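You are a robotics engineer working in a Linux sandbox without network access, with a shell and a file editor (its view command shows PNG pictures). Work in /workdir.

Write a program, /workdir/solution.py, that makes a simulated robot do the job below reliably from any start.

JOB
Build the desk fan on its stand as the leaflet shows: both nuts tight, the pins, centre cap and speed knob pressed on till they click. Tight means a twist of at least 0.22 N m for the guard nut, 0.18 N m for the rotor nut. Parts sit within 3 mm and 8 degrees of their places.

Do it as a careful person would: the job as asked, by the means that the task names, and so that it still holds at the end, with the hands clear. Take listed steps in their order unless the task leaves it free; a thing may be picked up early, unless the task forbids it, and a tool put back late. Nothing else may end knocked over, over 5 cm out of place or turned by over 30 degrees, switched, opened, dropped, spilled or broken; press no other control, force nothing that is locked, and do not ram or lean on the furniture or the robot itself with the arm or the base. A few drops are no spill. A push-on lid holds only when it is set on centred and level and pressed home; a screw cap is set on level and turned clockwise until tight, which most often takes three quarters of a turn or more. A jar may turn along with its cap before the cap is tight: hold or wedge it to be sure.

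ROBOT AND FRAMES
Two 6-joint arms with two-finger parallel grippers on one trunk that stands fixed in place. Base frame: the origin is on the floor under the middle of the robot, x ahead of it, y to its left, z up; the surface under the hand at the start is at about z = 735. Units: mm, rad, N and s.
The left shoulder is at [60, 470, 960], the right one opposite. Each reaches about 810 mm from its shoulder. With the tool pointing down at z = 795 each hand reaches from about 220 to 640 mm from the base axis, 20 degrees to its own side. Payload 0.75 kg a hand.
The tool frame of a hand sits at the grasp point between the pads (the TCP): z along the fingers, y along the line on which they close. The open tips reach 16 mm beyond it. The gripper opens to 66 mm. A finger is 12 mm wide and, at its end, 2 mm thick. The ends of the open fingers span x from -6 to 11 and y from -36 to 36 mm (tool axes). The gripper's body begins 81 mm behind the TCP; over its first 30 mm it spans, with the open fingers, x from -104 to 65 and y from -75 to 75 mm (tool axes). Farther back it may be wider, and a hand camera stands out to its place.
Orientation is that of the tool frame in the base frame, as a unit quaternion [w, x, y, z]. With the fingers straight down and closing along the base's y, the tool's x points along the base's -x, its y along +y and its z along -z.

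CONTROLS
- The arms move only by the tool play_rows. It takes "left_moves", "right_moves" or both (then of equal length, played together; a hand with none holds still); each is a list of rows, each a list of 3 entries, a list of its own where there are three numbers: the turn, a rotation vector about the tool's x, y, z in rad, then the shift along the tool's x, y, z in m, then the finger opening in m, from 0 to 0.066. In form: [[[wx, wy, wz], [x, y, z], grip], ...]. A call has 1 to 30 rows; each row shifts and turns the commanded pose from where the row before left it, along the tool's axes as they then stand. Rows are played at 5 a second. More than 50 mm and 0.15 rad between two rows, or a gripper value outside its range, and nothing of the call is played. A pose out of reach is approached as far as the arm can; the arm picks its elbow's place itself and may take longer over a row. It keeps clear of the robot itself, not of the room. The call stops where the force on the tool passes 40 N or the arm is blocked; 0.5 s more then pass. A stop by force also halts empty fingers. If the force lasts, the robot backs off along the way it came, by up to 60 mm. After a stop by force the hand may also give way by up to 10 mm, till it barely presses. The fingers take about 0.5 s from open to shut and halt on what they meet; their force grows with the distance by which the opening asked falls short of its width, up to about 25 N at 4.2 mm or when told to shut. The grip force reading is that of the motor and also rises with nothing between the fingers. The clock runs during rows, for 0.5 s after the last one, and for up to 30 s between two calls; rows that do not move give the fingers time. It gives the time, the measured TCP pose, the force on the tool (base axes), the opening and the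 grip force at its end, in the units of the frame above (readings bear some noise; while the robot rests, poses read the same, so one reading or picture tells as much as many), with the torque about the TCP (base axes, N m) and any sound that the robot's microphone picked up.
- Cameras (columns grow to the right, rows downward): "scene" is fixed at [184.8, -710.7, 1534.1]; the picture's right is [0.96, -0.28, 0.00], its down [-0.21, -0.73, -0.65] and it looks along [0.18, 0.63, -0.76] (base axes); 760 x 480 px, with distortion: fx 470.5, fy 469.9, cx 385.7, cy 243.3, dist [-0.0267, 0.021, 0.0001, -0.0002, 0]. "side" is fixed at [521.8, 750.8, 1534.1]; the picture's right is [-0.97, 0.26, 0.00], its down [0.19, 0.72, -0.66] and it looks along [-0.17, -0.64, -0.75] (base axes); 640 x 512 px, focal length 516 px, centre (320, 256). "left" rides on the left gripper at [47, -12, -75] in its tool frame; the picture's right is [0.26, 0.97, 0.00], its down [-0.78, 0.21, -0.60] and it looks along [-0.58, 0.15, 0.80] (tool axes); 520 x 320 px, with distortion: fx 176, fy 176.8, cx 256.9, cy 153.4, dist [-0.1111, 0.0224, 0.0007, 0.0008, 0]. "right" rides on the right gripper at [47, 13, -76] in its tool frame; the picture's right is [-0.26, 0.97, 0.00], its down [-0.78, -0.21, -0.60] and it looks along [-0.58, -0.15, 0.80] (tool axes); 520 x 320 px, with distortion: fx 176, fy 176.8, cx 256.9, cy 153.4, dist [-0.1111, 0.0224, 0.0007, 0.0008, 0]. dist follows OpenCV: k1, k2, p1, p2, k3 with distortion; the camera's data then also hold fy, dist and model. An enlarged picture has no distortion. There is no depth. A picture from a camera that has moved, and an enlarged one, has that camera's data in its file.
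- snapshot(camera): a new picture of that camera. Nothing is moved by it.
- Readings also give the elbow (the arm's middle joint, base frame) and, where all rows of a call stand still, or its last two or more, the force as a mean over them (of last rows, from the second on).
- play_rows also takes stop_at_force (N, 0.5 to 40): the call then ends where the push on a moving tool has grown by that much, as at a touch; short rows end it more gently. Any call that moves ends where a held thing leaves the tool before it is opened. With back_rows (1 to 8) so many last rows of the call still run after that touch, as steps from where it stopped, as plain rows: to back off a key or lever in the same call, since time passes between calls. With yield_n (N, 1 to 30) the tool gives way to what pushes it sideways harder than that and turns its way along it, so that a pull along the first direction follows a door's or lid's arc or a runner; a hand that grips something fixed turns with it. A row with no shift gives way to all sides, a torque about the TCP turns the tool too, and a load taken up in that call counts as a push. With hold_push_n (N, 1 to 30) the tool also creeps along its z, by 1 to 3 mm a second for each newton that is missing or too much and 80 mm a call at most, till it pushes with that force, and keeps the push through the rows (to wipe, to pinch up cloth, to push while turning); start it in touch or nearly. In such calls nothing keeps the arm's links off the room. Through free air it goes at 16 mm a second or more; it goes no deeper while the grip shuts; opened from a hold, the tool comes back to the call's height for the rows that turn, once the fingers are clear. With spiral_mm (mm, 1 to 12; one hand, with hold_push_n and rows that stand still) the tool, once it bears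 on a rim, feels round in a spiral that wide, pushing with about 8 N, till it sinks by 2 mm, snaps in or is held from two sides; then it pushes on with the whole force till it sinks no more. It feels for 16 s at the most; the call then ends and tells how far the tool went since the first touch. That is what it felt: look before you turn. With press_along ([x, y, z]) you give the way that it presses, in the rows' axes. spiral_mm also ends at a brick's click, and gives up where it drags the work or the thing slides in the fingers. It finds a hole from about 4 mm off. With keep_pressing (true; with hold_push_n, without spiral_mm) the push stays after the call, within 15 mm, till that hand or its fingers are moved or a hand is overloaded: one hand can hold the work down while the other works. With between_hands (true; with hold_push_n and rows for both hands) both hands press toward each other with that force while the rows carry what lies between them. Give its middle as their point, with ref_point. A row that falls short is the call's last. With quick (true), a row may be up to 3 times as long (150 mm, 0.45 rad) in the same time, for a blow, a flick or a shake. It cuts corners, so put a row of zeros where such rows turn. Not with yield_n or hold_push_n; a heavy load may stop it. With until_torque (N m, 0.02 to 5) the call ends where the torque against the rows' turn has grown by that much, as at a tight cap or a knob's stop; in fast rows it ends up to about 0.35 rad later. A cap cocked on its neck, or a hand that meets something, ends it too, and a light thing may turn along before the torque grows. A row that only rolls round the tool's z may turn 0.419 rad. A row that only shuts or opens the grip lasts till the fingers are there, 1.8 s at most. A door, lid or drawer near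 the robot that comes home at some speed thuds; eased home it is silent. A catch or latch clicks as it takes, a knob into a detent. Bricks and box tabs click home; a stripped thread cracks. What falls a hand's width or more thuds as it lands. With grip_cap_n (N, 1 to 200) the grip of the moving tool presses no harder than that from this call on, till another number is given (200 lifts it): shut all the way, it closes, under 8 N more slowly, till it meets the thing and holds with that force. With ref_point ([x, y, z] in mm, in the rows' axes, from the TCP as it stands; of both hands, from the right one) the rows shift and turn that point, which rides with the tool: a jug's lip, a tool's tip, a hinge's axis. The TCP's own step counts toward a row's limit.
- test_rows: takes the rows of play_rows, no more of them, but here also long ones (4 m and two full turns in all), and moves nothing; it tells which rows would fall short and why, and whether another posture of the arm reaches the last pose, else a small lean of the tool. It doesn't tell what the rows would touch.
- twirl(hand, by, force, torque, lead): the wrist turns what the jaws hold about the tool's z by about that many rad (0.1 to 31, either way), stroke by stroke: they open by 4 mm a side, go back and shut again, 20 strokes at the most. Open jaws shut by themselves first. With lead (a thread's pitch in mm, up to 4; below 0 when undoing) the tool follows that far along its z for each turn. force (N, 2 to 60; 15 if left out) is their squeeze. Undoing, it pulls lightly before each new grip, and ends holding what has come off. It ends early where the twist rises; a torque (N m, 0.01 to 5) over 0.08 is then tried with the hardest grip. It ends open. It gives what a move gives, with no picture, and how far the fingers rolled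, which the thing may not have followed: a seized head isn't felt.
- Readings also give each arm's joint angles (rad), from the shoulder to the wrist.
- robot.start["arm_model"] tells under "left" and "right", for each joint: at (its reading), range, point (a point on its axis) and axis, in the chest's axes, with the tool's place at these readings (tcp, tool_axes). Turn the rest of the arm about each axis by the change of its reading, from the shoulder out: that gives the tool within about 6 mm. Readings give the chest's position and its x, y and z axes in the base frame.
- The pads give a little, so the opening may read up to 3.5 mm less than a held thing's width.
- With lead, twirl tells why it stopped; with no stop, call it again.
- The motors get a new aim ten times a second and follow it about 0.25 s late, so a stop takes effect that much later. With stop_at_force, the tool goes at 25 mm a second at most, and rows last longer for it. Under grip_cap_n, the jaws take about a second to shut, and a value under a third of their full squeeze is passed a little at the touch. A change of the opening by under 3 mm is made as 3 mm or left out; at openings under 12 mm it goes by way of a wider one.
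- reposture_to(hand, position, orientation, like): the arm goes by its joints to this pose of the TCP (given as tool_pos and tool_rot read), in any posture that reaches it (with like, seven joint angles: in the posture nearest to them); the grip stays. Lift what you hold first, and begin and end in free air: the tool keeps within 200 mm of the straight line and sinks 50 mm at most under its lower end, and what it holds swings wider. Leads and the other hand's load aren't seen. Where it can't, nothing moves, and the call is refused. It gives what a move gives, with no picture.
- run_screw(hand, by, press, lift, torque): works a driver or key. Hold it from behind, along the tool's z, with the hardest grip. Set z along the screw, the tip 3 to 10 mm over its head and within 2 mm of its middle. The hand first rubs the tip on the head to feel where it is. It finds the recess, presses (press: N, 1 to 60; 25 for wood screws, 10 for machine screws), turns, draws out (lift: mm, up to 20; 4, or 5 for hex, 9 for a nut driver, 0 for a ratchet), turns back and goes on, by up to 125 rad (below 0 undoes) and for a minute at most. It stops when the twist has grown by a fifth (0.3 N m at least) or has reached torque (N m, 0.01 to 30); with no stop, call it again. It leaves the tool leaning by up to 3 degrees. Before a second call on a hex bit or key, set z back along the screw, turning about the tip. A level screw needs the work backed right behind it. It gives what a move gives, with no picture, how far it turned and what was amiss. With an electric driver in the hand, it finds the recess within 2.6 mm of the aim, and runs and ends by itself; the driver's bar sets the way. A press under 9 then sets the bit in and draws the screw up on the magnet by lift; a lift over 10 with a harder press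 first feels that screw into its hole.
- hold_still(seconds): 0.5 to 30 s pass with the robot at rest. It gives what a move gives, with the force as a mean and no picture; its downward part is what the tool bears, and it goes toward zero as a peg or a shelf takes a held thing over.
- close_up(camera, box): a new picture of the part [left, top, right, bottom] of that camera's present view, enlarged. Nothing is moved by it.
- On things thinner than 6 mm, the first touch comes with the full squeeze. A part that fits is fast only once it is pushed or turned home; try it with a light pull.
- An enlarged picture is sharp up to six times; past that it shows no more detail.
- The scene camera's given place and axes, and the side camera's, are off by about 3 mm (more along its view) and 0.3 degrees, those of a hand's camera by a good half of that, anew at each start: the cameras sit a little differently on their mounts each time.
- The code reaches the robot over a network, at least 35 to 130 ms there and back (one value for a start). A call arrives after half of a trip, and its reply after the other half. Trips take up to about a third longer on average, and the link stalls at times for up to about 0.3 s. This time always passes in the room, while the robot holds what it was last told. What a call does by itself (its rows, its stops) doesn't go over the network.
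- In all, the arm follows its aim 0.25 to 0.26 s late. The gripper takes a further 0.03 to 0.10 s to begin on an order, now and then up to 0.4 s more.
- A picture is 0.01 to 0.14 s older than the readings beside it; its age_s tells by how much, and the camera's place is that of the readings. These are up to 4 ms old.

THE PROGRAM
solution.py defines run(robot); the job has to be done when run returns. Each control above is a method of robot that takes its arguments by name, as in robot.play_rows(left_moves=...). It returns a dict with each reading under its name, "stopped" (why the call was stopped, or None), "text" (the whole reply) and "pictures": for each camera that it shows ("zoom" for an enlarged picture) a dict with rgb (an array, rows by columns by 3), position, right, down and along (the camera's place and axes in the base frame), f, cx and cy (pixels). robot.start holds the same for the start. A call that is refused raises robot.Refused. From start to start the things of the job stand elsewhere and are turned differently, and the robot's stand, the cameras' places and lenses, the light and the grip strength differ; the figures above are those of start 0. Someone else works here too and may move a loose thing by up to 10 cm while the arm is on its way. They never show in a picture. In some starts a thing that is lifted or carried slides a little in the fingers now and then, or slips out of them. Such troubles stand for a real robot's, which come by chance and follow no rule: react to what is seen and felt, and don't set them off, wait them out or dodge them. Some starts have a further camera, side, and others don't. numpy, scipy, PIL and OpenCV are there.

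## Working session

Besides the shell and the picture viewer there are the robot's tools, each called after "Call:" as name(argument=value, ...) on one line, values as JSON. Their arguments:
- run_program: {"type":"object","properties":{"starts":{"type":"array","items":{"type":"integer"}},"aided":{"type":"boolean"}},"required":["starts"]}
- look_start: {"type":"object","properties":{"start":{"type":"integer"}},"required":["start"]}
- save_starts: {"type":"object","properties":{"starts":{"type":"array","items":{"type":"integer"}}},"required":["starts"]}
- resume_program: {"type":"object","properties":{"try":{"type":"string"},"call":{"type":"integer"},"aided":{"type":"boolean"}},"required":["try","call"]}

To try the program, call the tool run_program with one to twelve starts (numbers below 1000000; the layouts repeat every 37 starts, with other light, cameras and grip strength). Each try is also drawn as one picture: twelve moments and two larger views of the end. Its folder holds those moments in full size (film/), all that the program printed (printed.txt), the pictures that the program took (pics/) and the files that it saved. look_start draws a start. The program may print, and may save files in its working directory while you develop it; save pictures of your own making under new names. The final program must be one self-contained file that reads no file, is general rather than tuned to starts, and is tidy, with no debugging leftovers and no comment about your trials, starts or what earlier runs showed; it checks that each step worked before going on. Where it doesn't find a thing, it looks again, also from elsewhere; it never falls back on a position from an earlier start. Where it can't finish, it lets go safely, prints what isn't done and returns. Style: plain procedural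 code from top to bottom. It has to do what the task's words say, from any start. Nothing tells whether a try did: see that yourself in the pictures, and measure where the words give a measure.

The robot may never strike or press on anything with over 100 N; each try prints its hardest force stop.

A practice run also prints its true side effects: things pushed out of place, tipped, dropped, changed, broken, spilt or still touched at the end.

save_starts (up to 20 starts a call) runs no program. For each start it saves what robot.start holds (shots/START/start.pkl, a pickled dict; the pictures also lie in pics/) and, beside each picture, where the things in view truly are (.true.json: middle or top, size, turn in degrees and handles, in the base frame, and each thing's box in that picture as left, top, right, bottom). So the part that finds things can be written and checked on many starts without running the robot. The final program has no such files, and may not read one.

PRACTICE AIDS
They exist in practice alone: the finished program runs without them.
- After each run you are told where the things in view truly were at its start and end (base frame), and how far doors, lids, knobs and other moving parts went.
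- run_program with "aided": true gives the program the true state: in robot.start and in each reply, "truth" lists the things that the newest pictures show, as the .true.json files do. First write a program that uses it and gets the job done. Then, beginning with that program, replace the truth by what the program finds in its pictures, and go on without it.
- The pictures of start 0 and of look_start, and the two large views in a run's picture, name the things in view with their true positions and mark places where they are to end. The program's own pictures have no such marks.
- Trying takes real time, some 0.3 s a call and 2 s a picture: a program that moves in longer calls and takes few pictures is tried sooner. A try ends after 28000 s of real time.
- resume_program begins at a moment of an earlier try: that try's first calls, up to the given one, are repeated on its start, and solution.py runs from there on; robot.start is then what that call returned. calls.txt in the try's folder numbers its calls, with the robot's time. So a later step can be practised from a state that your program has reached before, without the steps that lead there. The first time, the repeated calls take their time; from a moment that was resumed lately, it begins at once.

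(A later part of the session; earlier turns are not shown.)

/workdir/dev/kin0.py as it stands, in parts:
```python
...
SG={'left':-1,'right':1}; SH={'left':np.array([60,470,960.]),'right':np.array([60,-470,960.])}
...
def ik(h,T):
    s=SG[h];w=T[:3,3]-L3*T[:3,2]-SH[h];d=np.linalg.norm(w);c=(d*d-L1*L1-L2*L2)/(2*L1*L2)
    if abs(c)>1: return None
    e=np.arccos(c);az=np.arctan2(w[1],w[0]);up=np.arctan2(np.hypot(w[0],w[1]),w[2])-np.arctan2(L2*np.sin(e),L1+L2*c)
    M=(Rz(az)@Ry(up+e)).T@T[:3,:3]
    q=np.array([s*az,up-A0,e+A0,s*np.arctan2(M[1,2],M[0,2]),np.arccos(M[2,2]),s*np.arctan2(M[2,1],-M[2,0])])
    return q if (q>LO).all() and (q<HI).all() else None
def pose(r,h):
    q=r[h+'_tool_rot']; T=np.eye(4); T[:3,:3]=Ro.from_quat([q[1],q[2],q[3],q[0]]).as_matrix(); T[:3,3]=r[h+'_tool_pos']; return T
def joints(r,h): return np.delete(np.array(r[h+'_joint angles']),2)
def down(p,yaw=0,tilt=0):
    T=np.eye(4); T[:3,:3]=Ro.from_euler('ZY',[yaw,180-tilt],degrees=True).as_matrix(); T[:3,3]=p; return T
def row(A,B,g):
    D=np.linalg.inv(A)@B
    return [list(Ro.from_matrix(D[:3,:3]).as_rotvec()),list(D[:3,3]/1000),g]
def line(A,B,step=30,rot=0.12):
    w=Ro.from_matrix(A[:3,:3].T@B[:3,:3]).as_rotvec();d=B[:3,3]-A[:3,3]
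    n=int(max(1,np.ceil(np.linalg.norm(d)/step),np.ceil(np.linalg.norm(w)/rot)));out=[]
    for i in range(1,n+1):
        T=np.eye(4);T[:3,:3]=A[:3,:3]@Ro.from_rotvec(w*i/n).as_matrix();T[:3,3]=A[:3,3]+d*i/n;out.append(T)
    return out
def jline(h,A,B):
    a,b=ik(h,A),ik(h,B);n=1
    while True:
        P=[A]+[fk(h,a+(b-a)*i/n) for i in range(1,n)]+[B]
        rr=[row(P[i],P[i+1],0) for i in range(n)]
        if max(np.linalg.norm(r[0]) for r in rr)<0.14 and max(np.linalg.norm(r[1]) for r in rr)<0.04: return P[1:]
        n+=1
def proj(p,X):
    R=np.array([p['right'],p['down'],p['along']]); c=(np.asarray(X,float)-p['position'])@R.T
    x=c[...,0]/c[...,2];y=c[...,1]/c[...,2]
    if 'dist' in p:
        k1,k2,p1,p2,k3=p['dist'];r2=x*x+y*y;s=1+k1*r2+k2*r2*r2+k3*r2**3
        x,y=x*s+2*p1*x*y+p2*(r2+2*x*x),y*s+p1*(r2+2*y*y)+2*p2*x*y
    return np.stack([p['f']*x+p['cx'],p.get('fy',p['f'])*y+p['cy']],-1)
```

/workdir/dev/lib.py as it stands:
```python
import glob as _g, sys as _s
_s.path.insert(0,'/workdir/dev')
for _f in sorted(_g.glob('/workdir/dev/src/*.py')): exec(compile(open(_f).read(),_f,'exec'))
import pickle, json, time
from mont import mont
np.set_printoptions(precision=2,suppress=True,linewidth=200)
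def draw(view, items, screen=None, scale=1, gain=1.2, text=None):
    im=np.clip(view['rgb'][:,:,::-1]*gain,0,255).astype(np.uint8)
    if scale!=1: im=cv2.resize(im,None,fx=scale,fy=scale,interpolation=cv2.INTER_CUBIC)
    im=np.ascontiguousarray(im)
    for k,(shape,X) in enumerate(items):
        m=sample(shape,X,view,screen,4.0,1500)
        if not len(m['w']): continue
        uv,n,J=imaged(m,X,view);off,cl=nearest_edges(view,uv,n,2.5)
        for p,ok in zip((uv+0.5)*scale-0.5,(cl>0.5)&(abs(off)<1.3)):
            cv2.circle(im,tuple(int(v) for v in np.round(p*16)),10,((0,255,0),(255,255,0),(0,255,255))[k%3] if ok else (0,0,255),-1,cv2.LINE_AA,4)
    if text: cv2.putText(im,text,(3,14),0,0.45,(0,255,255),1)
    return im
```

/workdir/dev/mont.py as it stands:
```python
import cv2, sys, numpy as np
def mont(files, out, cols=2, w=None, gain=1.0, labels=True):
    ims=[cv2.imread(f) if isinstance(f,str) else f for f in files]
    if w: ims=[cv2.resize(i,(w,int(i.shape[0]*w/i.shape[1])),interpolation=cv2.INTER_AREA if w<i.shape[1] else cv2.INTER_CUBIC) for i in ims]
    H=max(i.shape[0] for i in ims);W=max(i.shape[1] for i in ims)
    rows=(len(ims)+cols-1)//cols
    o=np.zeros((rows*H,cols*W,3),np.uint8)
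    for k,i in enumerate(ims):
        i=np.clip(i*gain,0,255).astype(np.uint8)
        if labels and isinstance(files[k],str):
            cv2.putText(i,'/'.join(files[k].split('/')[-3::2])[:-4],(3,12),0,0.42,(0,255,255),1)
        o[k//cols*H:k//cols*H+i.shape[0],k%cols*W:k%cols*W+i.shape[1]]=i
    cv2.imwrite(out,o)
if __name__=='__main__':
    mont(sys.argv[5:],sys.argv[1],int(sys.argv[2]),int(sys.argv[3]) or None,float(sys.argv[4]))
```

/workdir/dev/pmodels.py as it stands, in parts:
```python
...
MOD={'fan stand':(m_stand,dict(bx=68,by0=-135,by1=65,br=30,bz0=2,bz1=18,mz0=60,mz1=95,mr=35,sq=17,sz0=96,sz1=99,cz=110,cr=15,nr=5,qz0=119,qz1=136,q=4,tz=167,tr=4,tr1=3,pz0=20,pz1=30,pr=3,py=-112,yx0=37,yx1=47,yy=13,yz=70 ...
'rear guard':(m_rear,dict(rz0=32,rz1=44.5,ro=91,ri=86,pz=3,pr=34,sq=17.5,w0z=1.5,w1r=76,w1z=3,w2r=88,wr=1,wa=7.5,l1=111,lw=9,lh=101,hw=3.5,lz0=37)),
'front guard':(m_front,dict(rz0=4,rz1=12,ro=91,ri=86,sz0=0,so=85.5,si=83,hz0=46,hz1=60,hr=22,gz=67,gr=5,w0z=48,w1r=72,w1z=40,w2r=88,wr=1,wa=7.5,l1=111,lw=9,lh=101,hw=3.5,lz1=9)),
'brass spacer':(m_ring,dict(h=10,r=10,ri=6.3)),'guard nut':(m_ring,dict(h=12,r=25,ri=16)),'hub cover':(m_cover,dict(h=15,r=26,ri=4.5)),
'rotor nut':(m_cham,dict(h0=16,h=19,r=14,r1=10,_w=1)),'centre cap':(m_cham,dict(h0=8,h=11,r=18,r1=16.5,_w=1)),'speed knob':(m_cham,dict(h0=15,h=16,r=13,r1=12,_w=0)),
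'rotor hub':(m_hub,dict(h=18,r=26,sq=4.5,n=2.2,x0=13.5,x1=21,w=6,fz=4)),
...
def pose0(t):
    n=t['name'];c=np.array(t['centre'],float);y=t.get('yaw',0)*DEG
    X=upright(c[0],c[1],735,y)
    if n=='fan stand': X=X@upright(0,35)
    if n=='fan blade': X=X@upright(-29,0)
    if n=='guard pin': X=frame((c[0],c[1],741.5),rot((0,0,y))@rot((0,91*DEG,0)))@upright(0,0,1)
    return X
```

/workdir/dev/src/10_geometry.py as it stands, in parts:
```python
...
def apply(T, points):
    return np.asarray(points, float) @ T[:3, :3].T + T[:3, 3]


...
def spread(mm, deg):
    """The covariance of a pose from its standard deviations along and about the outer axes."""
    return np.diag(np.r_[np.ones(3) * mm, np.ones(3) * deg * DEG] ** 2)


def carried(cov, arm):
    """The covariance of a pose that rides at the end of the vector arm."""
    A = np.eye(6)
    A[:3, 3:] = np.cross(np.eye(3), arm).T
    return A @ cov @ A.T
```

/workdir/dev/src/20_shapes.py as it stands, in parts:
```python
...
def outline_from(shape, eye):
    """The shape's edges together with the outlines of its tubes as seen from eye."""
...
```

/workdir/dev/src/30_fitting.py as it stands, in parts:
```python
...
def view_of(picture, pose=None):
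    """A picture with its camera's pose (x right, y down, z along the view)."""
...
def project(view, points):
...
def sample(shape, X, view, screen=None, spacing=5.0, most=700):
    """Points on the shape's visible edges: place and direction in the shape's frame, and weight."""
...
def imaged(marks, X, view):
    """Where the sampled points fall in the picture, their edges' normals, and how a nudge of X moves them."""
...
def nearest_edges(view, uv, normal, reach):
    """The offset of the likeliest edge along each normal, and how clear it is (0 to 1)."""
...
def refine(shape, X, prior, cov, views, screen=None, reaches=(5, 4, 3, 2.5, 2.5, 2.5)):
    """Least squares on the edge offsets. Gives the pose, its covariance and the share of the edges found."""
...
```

View /workdir/view/a.png

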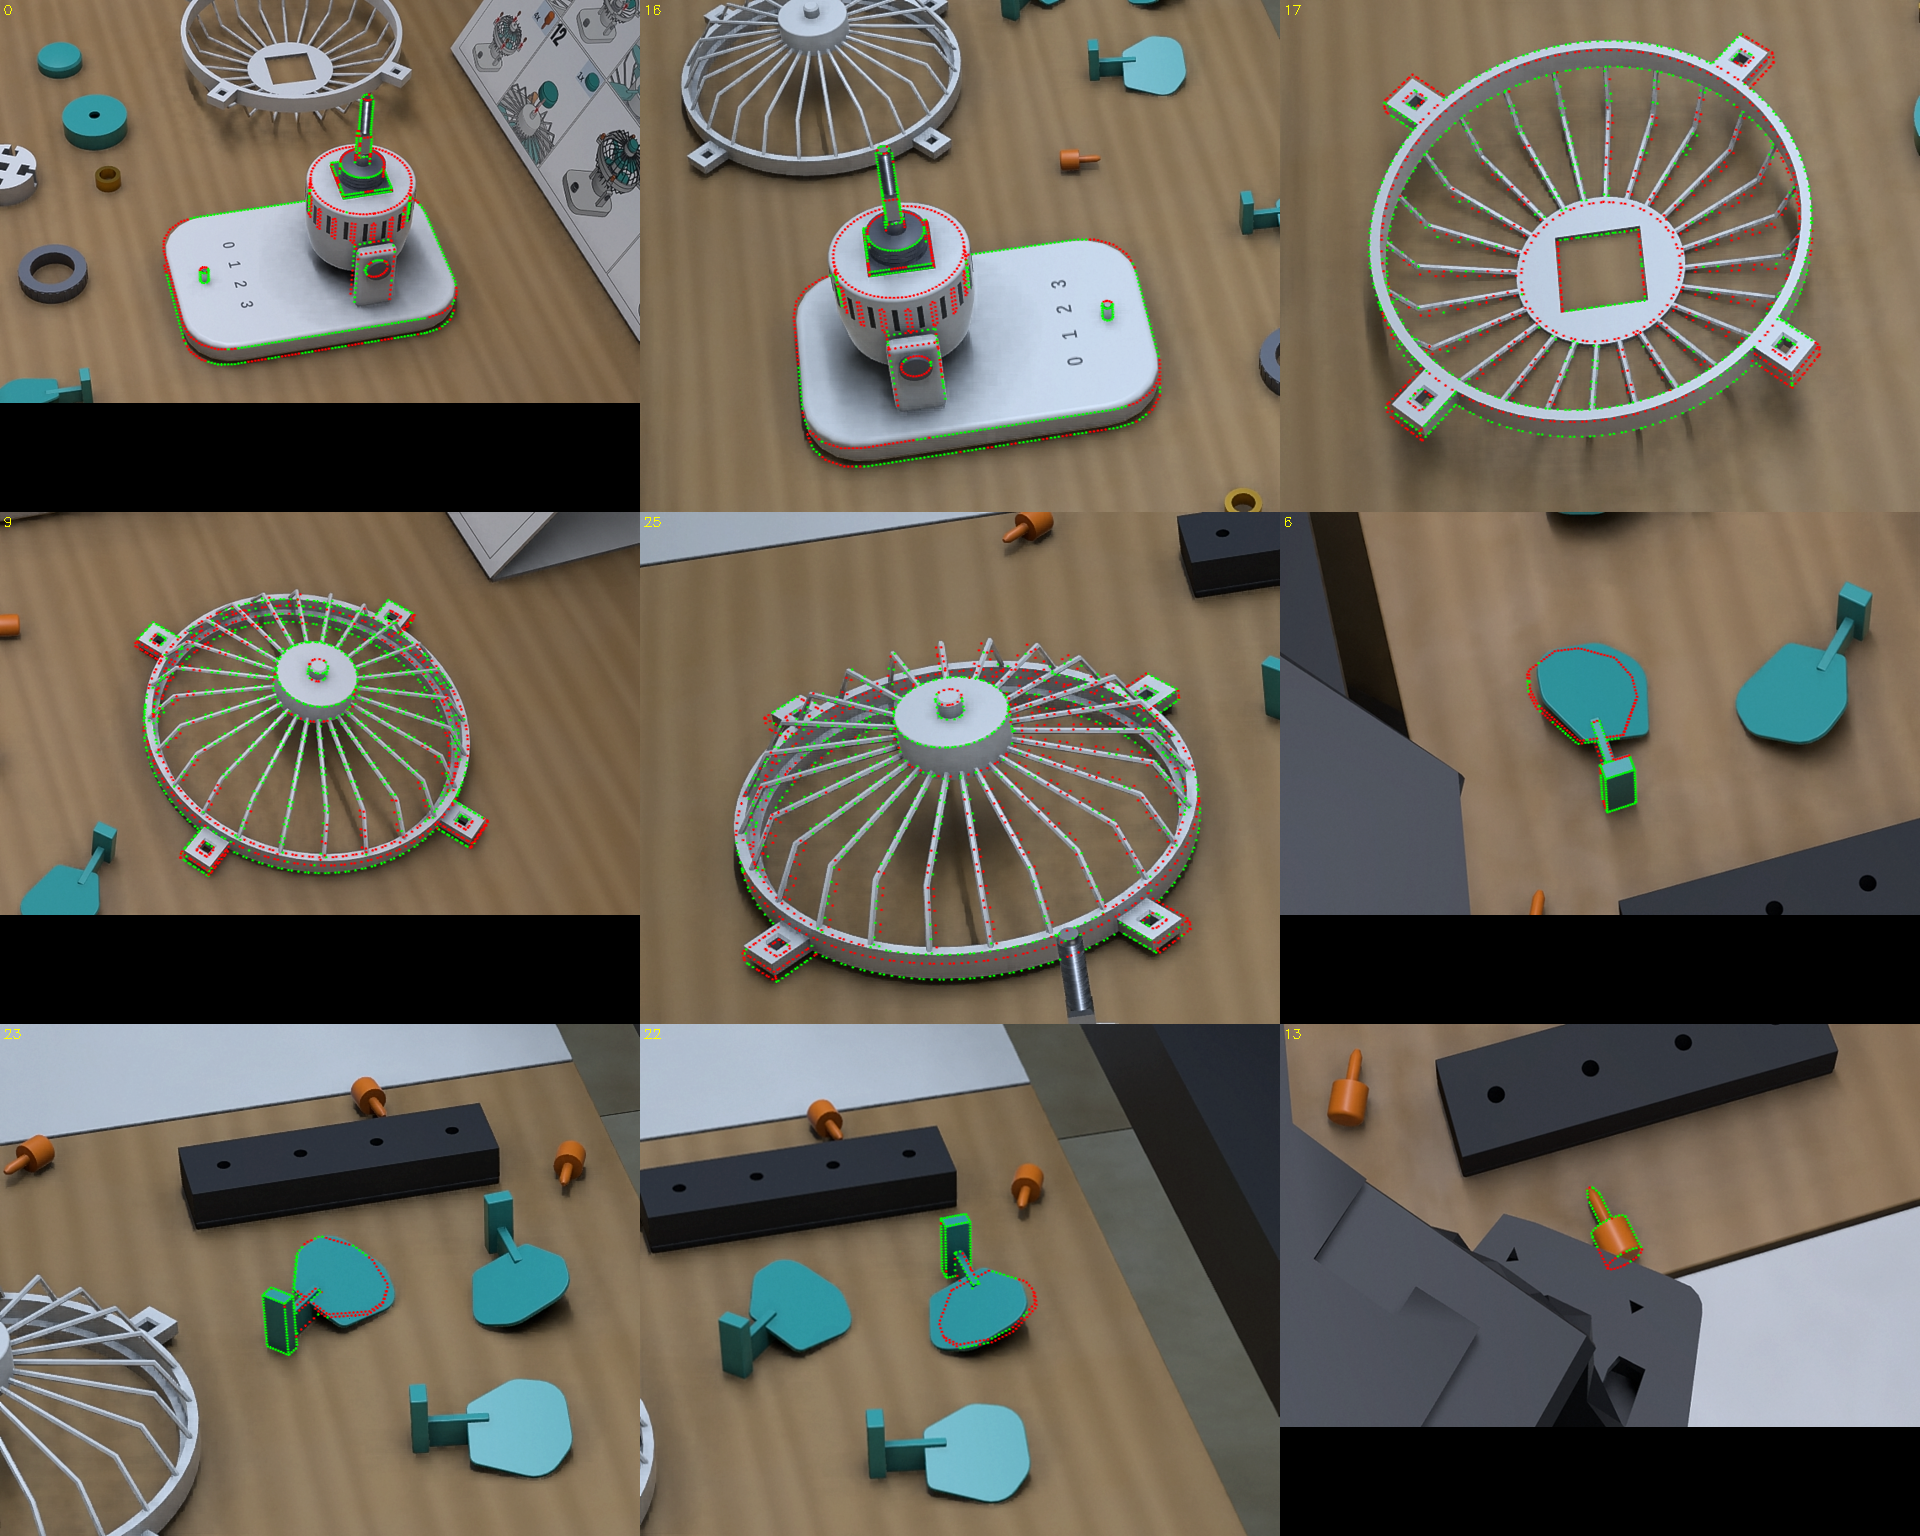

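```bash
cd /workdir; cat dev/kin0.py > solution.py; cat >> solution.py <<'EOF'
def run(robot):
    r=robot.start; TR=r['truth']
    C={h:pose(r,h) for h in SG}; last={}
    data=[];t0=time.time()
    def play(h,P,g=0.066):
        P=[C[h]]+P+[P[-1]];rr=[row(P[i],P[i+1],g) for i in range(len(P)-1)]
        for i in range(0,len(rr),30): r=robot.play_rows(**{h+'_moves':rr[i:i+30]})
        C[h]=P[-1].copy();last[h]=r
        if r['stopped']: print(r['stopped'])
    def zoom(cam,pic,c,size,margin):
        X=np.array([[x,y,z] for x in (-1,1) for y in (-1,1) for z in (-1,1)])*np.array(size)/2+c
        uv=proj(pic,X);H,W=pic['rgb'].shape[:2];a=np.clip(uv.min(0)-margin,0,[W,H]);b=np.clip(uv.max(0)+margin,0,[W,H])
        m=(a+b)/2;hw=np.maximum((b-a)/2,np.array([W,H])/12);m=np.clip(m,hw,[W,H]-hw)
        return robot.close_up(camera=cam,box=[int(v) for v in (*(m-hw),*(m+hw))])['pictures']['zoom']
    park={'left':down([200,620,1000],40),'right':down([200,-620,1000],-40)}
    for h in SG: play(h,jline(h,C[h],park[h]))
    for cam in ('scene','side'):
        pic=robot.snapshot(camera=cam)['pictures'][cam]
        for t in TR:
            big=t['size'][0]>100
            for o in ([(-45,-45,0),(45,45,0),(-45,45,0),(45,-45,0),(0,0,40)] if big else [(0,0,0)]):
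                data.append(dict(cam=cam,t=t,pic=zoom(cam,pic,np.array(t['centre'])+o,[20,20,20],0)))
    t=TR[0];y=np.radians(t['yaw']);c=np.array(t['centre'])+[-35*np.sin(y),35*np.cos(y),0];c[2]=850
    h='left';az=np.degrees(np.arctan2(*(c-SH[h])[1::-1]))
    play(h,jline(h,C[h],down([330,150,980],az)))
    for dy,tilt in ((-100,-15),(-50,-15),(0,0),(50,-15),(100,-20),(150,-25)):
        T=down(c+[0,0,90],az+dy,tilt);T[:3,3]+=T[:3,0]*10
        if ik(h,T) is None: continue
        play(h,jline(h,C[h],T))
        pic=robot.snapshot(camera=h)['pictures'][h]
        for size in ([60,60,80],[150,150,100]):
            data.append(dict(cam=h,t=t,pic=zoom(h,pic,c,size,8),full=pic,q=joints(last[h],h),T=pose(last[h],h),C=C[h]))
    pic=robot.snapshot(camera='scene')['pictures']['scene']
    p=np.array([330,250,930.]);d=pic['position']-p;a=np.degrees(np.arctan2(d[1],d[0]));G=[]
    for yaw,g in ((a,0.066),(a+90,0.066),(a+90,0.0),(a,0.0)):
        T=down(p,(yaw+90+30)%180-90-30)
        play(h,jline(h,C[h],T)+[T]*3,g)
        G.append(dict(T=pose(last[h],h),g=last[h]['left_grip_width'],pics=[zoom('scene',pic,p+[0,0,z],[s,s,s],0) for z,s in ((20,20),(90,200))]+[zoom('side',robot.snapshot(camera='side')['pictures']['side'],p+[0,0,20],[20,20,20],0)],own=robot.snapshot(camera=h)['pictures'][h]))
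    pickle.dump(data,open('views.pkl','wb'));pickle.dump(G,open('grip.pkl','wb'));print(t0,time.time())
EOF
```

```text
(no output)
```

Call:
run_program(starts=[13,4,5], aided=true)

```text
start 13: the program ran to its end; ended at 55 s after 110 calls; force stops 0; side effects: none; picture: runs/007_start13/film.png
truly, at the start (base frame, mm): fan stand middle [358.0, 96.0, 818.0], turned 87.0 degrees; rear guard middle [538.0, 321.0, 757.0], turned -102.0 degrees; brass spacer middle [498.0, -29.0, 740.0], turned -123.0 degrees; rotor hub middle [345.0, 282.0, 744.0], turned -91.0 degrees; fan blade middle [342.0, -193.0, 748.0], turned 2.0 degrees; fan blade middle [626.0, 114.0, 748.0], turned -40.0 degrees; fan blade middle [623.0, 26.0, 748.0], turned -11.0 degrees; fan blade middle [535.0, 103.0, 748.0], turned 125.0 degrees; hub cover middle [499.0, 492.0, 742.0], turned 29.0 degrees; front guard middle [528.0, -160.0, 768.0], turned -93.0 degrees; guard nut middle [362.0, 497.0, 741.0], turned -154.0 degrees; rotor nut middle [282.0, 585.0, 745.0], turned 39.0 degrees; guard pin middle [338.0, -75.0, 742.0], turned -160.0 degrees; guard pin middle [281.0, -96.0, 742.0], turned 105.0 degrees; guard pin middle [400.0, -19.0, 742.0], turned 93.0 degrees; guard pin middle [558.0, -335.0, 742.0], turned 126.0 degrees
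truly, at the end (base frame, mm): fan stand middle [358.0, 96.0, 818.0], turned 87.0 degrees; rear guard middle [538.0, 321.0, 757.0], turned -102.0 degrees; brass spacer middle [498.0, -29.0, 740.0], turned -123.0 degrees; rotor hub middle [345.0, 282.0, 744.0], turned -91.0 degrees; fan blade middle [342.0, -193.0, 748.0], turned 2.0 degrees; fan blade middle [626.0, 114.0, 748.0], turned -40.0 degrees; fan blade middle [623.0, 26.0, 748.0], turned -11.0 degrees; fan blade middle [535.0, 103.0, 748.0], turned 125.0 degrees; hub cover middle [499.0, 492.0, 742.0], turned 29.0 degrees; front guard middle [528.0, -160.0, 768.0], turned -93.0 degrees; guard nut middle [362.0, 497.0, 741.0], turned -154.0 degrees; rotor nut middle [282.0, 585.0, 745.0], turned 39.0 degrees; guard pin middle [338.0, -75.0, 742.0], turned -160.0 degrees; guard pin middle [281.0, -96.0, 742.0], turned 105.0 degrees; guard pin middle [400.0, -19.0, 742.0], turned 93.0 degrees; guard pin middle [558.0, -335.0, 742.0], turned 126.0 degrees
1798782990.0956588 1798783054.928249

start 4: the program ran to its end; ended at 49 s after 90 calls; force stops 0; side effects: none; picture: runs/007_start4/film.png
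truly, at the start (base frame, mm): fan stand middle [500.0, 28.0, 818.0], turned 95.0 degrees; rear guard middle [672.0, 306.0, 757.0], turned -103.0 degrees; brass spacer middle [314.0, -29.0, 740.0], turned -163.0 degrees; rotor hub middle [300.0, 203.0, 744.0], turned -81.0 degrees; fan blade middle [291.0, -184.0, 748.0], turned 80.0 degrees; fan blade middle [386.0, -192.0, 748.0], turned -117.0 degrees; fan blade middle [301.0, -273.0, 748.0], turned 104.0 degrees; fan blade middle [327.0, 49.0, 748.0], turned -128.0 degrees; hub cover middle [394.0, 168.0, 742.0], turned -167.0 degrees; front guard middle [542.0, -205.0, 768.0], turned -179.0 degrees; guard nut middle [320.0, 130.0, 741.0], turned -90.0 degrees; rotor nut middle [275.0, 423.0, 745.0], turned 71.0 degrees; guard pin middle [469.0, -335.0, 742.0], turned -42.0 degrees; guard pin middle [327.0, -343.0, 742.0], turned -26.0 degrees; guard pin middle [402.0, -260.0, 742.0], turned 114.0 degrees; guard pin middle [346.0, -98.0, 742.0], turned 10.0 degrees
truly, at the end (base frame, mm): fan stand middle [500.0, 28.0, 818.0], turned 95.0 degrees; rear guard middle [672.0, 306.0, 757.0], turned -103.0 degrees; brass spacer middle [314.0, -29.0, 740.0], turned -163.0 degrees; rotor hub middle [300.0, 203.0, 744.0], turned -81.0 degrees; fan blade middle [291.0, -184.0, 748.0], turned 80.0 degrees; fan blade middle [386.0, -192.0, 748.0], turned -117.0 degrees; fan blade middle [301.0, -273.0, 748.0], turned 104.0 degrees; fan blade middle [327.0, 49.0, 748.0], turned -128.0 degrees; hub cover middle [394.0, 168.0, 742.0], turned -167.0 degrees; front guard middle [542.0, -205.0, 768.0], turned -179.0 degrees; guard nut middle [320.0, 130.0, 741.0], turned -90.0 degrees; rotor nut middle [275.0, 423.0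, 745.0], turned 71.0 degrees; guard pin middle [469.0, -335.0, 742.0], turned -42.0 degrees; guard pin middle [327.0, -343.0, 742.0], turned -26.0 degrees; guard pin middle [402.0, -260.0, 742.0], turned 114.0 degrees; guard pin middle [346.0, -98.0, 742.0], turned 10.0 degrees
1798782989.913638 1798783047.7581918

start 5: the program ran to its end; ended at 43 s after 98 calls; force stops 0; side effects: none; picture: runs/007_start5/film.png
truly, at the start (base frame, mm): fan stand middle [463.0, 79.0, 818.0], turned -89.0 degrees; rear guard middle [539.0, 296.0, 757.0], turned -178.0 degrees; brass spacer middle [512.0, 511.0, 740.0], turned 9.0 degrees; rotor hub middle [310.0, 401.0, 744.0], turned 155.0 degrees; fan blade middle [325.0, -45.0, 748.0], turned 80.0 degrees; fan blade middle [604.0, -52.0, 748.0], turned -14.0 degrees; fan blade middle [292.0, -176.0, 748.0], turned -85.0 degrees; fan blade middle [514.0, -346.0, 748.0], turned -74.0 degrees; hub cover middle [270.0, 230.0, 742.0], turned 150.0 degrees; front guard middle [535.0, -190.0, 768.0], turned -90.0 degrees; guard nut middle [305.0, 102.0, 741.0], turned -175.0 degrees; rotor nut middle [385.0, 225.0, 745.0], turned 25.0 degrees; guard pin middle [383.0, -144.0, 742.0], turned 20.0 degrees; guard pin middle [347.0, -259.0, 742.0], turned -177.0 degrees; guard pin middle [290.0, -248.0, 742.0], turned -139.0 degrees; guard pin middle [414.0, -42.0, 742.0], turned -26.0 degrees
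truly, at the end (base frame, mm): fan stand middle [463.0, 79.0, 818.0], turned -89.0 degrees; rear guard middle [539.0, 296.0, 757.0], turned -178.0 degrees; brass spacer middle [512.0, 511.0, 740.0], turned 9.0 degrees; rotor hub middle [310.0, 401.0, 744.0], turned 155.0 degrees; fan blade middle [325.0, -45.0, 748.0], turned 80.0 degrees; fan blade middle [604.0, -52.0, 748.0], turned -14.0 degrees; fan blade middle [292.0, -176.0, 748.0], turned -85.0 degrees; fan blade middle [514.0, -346.0, 748.0], turned -74.0 degrees; hub cover middle [270.0, 230.0, 742.0], turned 150.0 degrees; front guard middle [535.0, -190.0, 768.0], turned -90.0 degrees; guard nut middle [305.0, 102.0, 741.0], turned -175.0 degrees; rotor nut middle [385.0, 225.0, 745.0], turned 25.0 degrees; guard pin middle [383.0, -144.0, 742.0], turned 20.0 degrees; guard pin middle [347.0, -259.0, 742.0], turned -177.0 degrees; guard pin middle [290.0, -248.0, 742.0], turned -139.0 degrees; guard pin middle [414.0, -42.0, 742.0], turned -26.0 degrees
1798782989.864707 1798783045.9249308
```

```bash
cd /workdir; ls runs; tail -n 3 runs/007*/printed.txt runs/008*/printed.txt runs/009*/printed.txt
```

```text
002_start0
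003_start0
004_start0
005_start0
006_start0
007_start13
007_start4
007_start5
==> runs/007_start13/printed.txt <==
1798782990.0956588 1798783054.928249

==> runs/007_start4/printed.txt <==
1798782989.913638 1798783047.7581918

==> runs/007_start5/printed.txt <==
1798782989.864707 1798783045.9249308tail: cannot open 'runs/008*/printed.txt' for reading: No such file or directory
tail: cannot open 'runs/009*/printed.txt' for reading: No such file or directory
```

```bash
cd /workdir/dev
cat > bundle.py <<'EOF'
from pmodels import *
import sys,glob
def load(name):
    out=[]
    for f in ['/workdir/runs/006_start0/views.pkl']+sorted(glob.glob('/workdir/runs/007_*/views.pkl')):
        out+=[d for d in pickle.load(open(f,'rb')) if d['t']['name']==name]
    return out
def prior(d):
    X=pose0(d['t'])
    if d['cam'] in('scene','side'): return X,spread([4,4,2.5],[.3,.3,.8])
    return X,spread(4,1)+carried(spread(3,2.5),X[:3,3]-d['T'][:3,3])
def run(name,fixed=(),rounds=5,wide=8,show=9,sd=1.5,thr=0.3):
    f,p=MOD[name];p=dict(p);D=load(name);keys=[k for k in p if k[0]!='_' and k not in fixed];p0=dict(p)
    V=[view_of(d['pic']) for d in D];s=f(p)
    F=[fit(s,*prior(d),[v]) for d,v in zip(D,V)]
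    for it,reach in enumerate(np.r_[np.linspace(wide,2.5,rounds),2.5,2.5]):
        s=f(p);S=[f({**p,k:p[k]+0.01}) for k in keys];n=len(keys)
        H=np.eye(n)/sd**2;g=np.array([p0[k]-p[k] for k in keys])/sd**2
        for j,(d,v) in enumerate(zip(D,V)):
            X0,cov=prior(d)
            F[j]=refine(s,F[j]['pose'],X0,cov,[v],reaches=(4,2.5,2.5)) if it!=rounds-1 else max(F[j],fit(s,X0,cov,[v]),key=lambda r:r['match'])
            X=F[j]['pose']
            if F[j]['match']<thr: continue
            m=sample(s,X,v,None,4.0)
            uv,nn,J=imaged(m,X,v);J=np.einsum('ni,nij->nj',nn,J);off,cl=nearest_edges(v,uv,nn,reach)
            eye=apply(inv(X),v['pose'][:3,3]);K=[]
            for s2 in S:
                e=outline_from(s2,eye)[m['index']];P=e[:,:3]*(1-m['share'])+e[:,3:6]*m['share']
                K.append((((P-m['P'])@X[:3,:3].T)*J[:,:3]).sum(1)/0.01)
            K=np.array(K).T;w=cl/(1+(off/(0.5*reach))**2)**2
            st=np.linalg.inv(cov);A=(J.T*w)@J+st;B=(J.T*w)@K;b=(J.T*w)@off+st@gap(X,X0)
            H+=(K.T*w)@K-B.T@np.linalg.solve(A,B);g+=(K.T*w)@off-B.T@np.linalg.solve(A,b)
        dp=np.linalg.solve(H,g)
        for k,x in zip(keys,dp): p[k]+=x
    print(name,len(D),'views, match',np.round(np.percentile([r['match'] for r in F],[10,50,90]),2),' '.join(f'{k}={p[k]:.2f}' for k in p))
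    P=json.load(open('/workdir/dev/params.json')) if os.path.exists('/workdir/dev/params.json') else {}
    P[name]=p;json.dump(P,open('/workdir/dev/params.json','w'));MOD[name][1].update(p)
    s=f(p);ids=np.linspace(0,len(D)-1,show).astype(int)
    return [draw(V[j],[(s,F[j]['pose'])],text='%d %.2f'%(j,F[j]['match']),scale=640/V[j]['size'][0])[:420] for j in ids],D,V,F
if __name__=='__main__':
    for n,fx in (('brass spacer',()),('guard nut',()),('hub cover',()),('rotor hub',()),('guard pin',()),('rotor nut',()),('centre cap',()),('speed knob',())):
        run(n,fx)
EOF
time python3 bundle.py; python3 - <<'EOF'
import sys; sys.path.insert(0,'/workdir/dev')
from lib import *
ims=[]
for s in (13,4):
  G=pickle.load(open(f'/workdir/runs/007_start{s}/grip.pkl','rb'))
  for g in G:
    v=view_of(g['pics'][0]);T=g['T'];e=apply(inv(T),v['pose'][:3,3]);sc=4
    a,z=np.meshgrid(np.arange(-55,55,1/sc),np.arange(-85,30,1/sc))
    if abs(e[0])>abs(e[1]): P=np.stack([0*a,a,z],-1);n='y'
    else: P=np.stack([a,0*a+np.sign(e[1])*g['g']/2,z],-1);n='x'
    uv=project(v,apply(T,P)).astype(np.float32);im=cv2.remap(v['rgb'][:,:,::-1],uv,None,cv2.INTER_CUBIC);im=(255*(im/255.)**0.55).astype(np.uint8)
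    for x in range(-50,51,10): cv2.line(im,((x+55)*sc,0),((x+55)*sc,999),(0,0,255) if x==0 else (0,200,200),1) if x%20==0 else 0
    for z in range(-80,30,20): cv2.line(im,(0,(z+85)*sc),(999,(z+85)*sc),(0,0,255) if z==0 else (0,200,200),1)
    cv2.putText(im,n+str(e.round()),(3,16),0,0.5,(0,255,0),1);ims.append(im)
mont(ims,'/workdir/view/a.png',4)
EOF
```

```text
brass spacer 13 views, match [0.88 0.95 1.  ] h=9.97 r=9.95 ri=6.42
guard nut 13 views, match [0.95 0.97 0.99] h=11.92 r=25.07 ri=16.44
hub cover 13 views, match [0.93 0.97 1.  ] h=14.92 r=26.06 ri=4.35
rotor hub 13 views, match [0.93 0.97 1.  ] h=18.02 r=26.11 sq=4.32 n=2.39 x0=13.52 x1=20.45 w=5.96 fz=3.87
guard pin 37 views, match [0.7  0.89 0.96] h=11.51 r=6.38 sr=2.14 z0=-13.52 z1=-11.04 tr=0.97
rotor nut 13 views, match [0.56 0.67 0.84] h0=15.51 h=19.47 r=14.07 r1=10.07 _w=1.00
centre cap 5 views, match [0.68 0.89 0.97] h0=7.40 h=10.32 r=19.07 r1=17.65 _w=1.00
speed knob 5 views, match [0.84 0.86 0.88] h0=15.00 h=14.97 r=13.01 r1=11.85 _w=0.00
real	0m21.756s
user	0m38.648s
sys	0m1.223s
```

View /workdir/view/a.png

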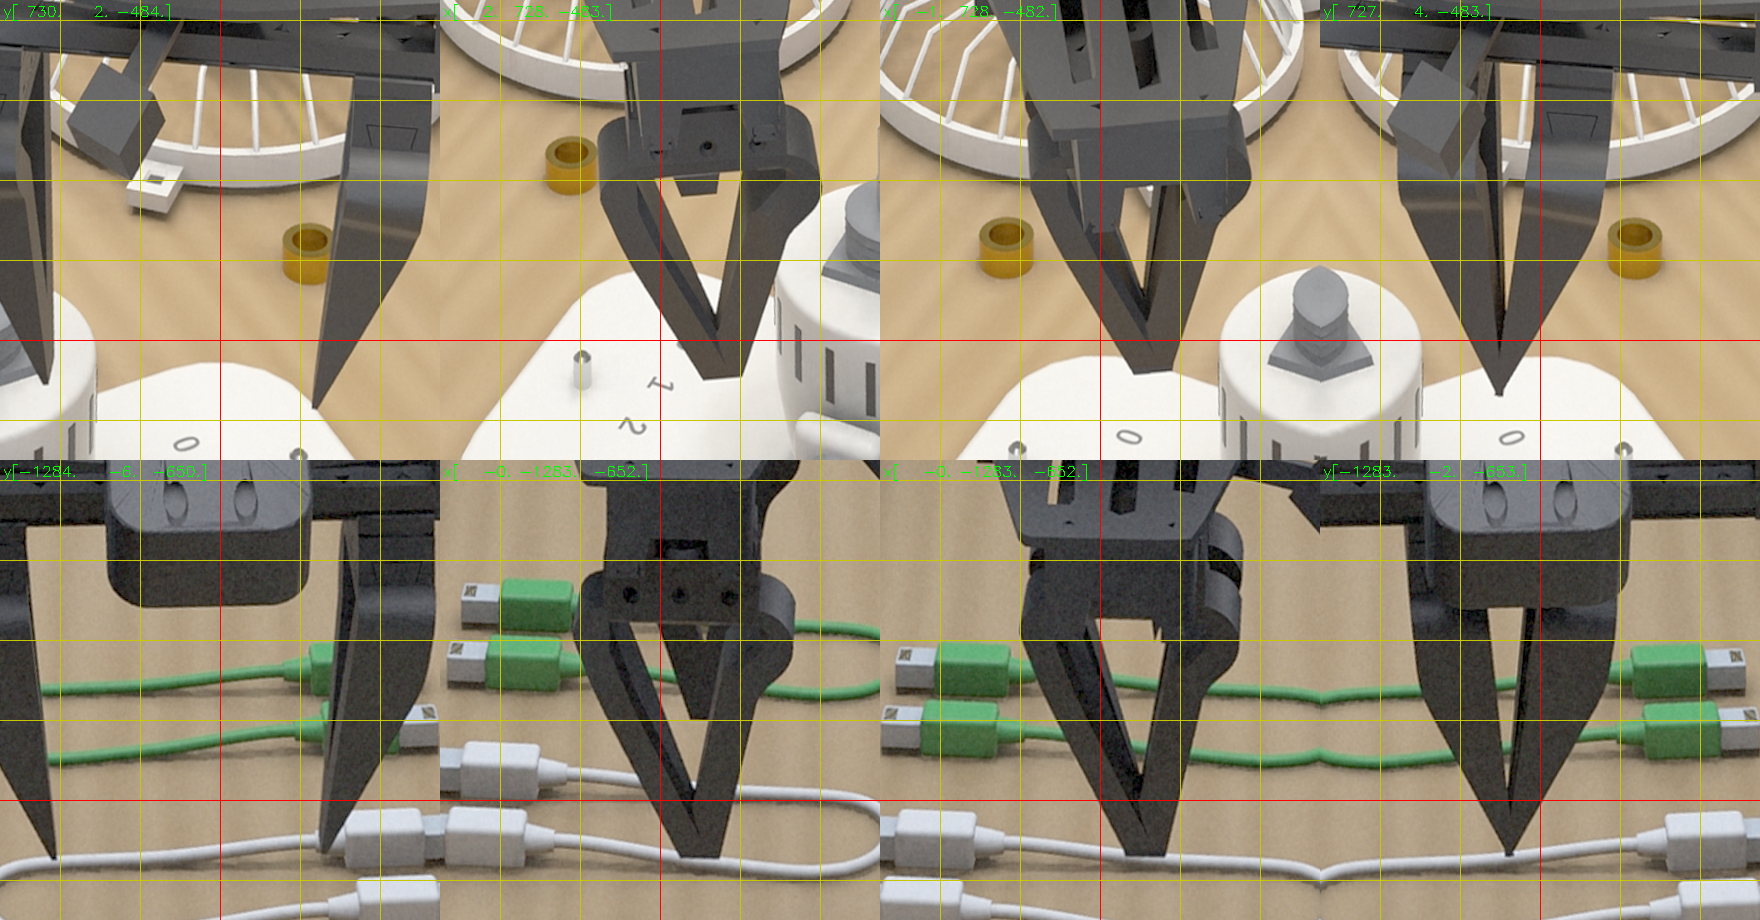

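```bash
cd /workdir/dev; cat > b2.py <<'EOF'
from bundle import *
p=MOD['fan blade'][1];p['pa']=-18;p['pz']=9
o=[(22,-13),(38,-20),(44,-21.5),(50,-20),(58,-13),(60,-7),(60,7),(58,13),(50,20),(44,21.5),(38,20),(22,13)]
p['_n']=len(o)
for i,(x,y) in enumerate(o): p[f'x{i}']=x;p[f'y{i}']=y
a=run('fan blade',wide=14,rounds=7,sd=1,show=3,thr=0.2)[0]
a=run('fan blade',wide=5,rounds=3,sd=1,show=6)[0]
MOD['fan stand'][1].update(va=10,_vn=18,mr=36,mz1=94)
b=run('fan stand',wide=10,rounds=6,show=6,thr=0.2)[0]
mont(a+b,'/workdir/view/a.png',3)
EOF
export OMP_NUM_THREADS=1 OPENBLAS_NUM_THREADS=1; time python3 b2.py
```

```text
fan blade 52 views, match [0.53 0.62 0.7 ] rx=3.22 ry=5.54 rz=25.84 wx=27.66 wy=1.79 wz0=-0.10 wz1=12.72 t=0.38 pz=7.20 pa=-7.02 _n=12.00 x0=18.54 y0=-13.92 x1=31.65 y1=-20.34 x2=44.61 y2=-23.39 x3=51.59 y3=-21.73 x4=58.95 y4=-14.07 x5=60.68 y5=-9.61 x6=60.39 y6=5.63 x7=59.35 y7=11.79 x8=51.39 y8=17.28 x9=42.80 y9=18.76 x10=38.10 y10=18.48 x11=21.22 y11=9.67
fan blade 52 views, match [0.54 0.59 0.7 ] rx=3.23 ry=5.55 rz=25.83 wx=27.68 wy=1.79 wz0=-0.07 wz1=12.74 t=0.14 pz=6.84 pa=-4.79 _n=12.00 x0=18.61 y0=-14.36 x1=29.60 y1=-20.14 x2=44.35 y2=-23.82 x3=51.84 y3=-22.01 x4=59.02 y4=-14.18 x5=60.84 y5=-9.75 x6=60.36 y6=5.23 x7=59.43 y7=11.66 x8=51.63 y8=17.08 x9=41.67 y9=18.72 x10=37.96 y10=18.55 x11=20.53 y11=8.96
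fan stand 54 views, match [0.68 0.84 0.91] bx=67.63 by0=-134.51 by1=64.57 br=34.17 bz0=1.83 bz1=18.56 mz0=60.00 mz1=95.10 mr=37.78 sq=17.63 sz0=95.89 sz1=99.15 cz=111.03 cr=15.93 nr=5.94 qz0=120.23 qz1=137.81 q=4.22 tz=168.44 tr=3.93 tr1=2.95 pz0=20.69 pz1=29.65 pr=2.90 py=-112.01 yx0=39.18 yx1=50.18 yy=13.45 yz=69.70 kz=57.00 kx=52.48 kr=9.20 vw=1.20 vz0=68.00 vz1=86.00 vr=35.30 va=10.00 _vn=18.00
real	0m45.726s
user	0m44.434s
sys	0m1.439s
```

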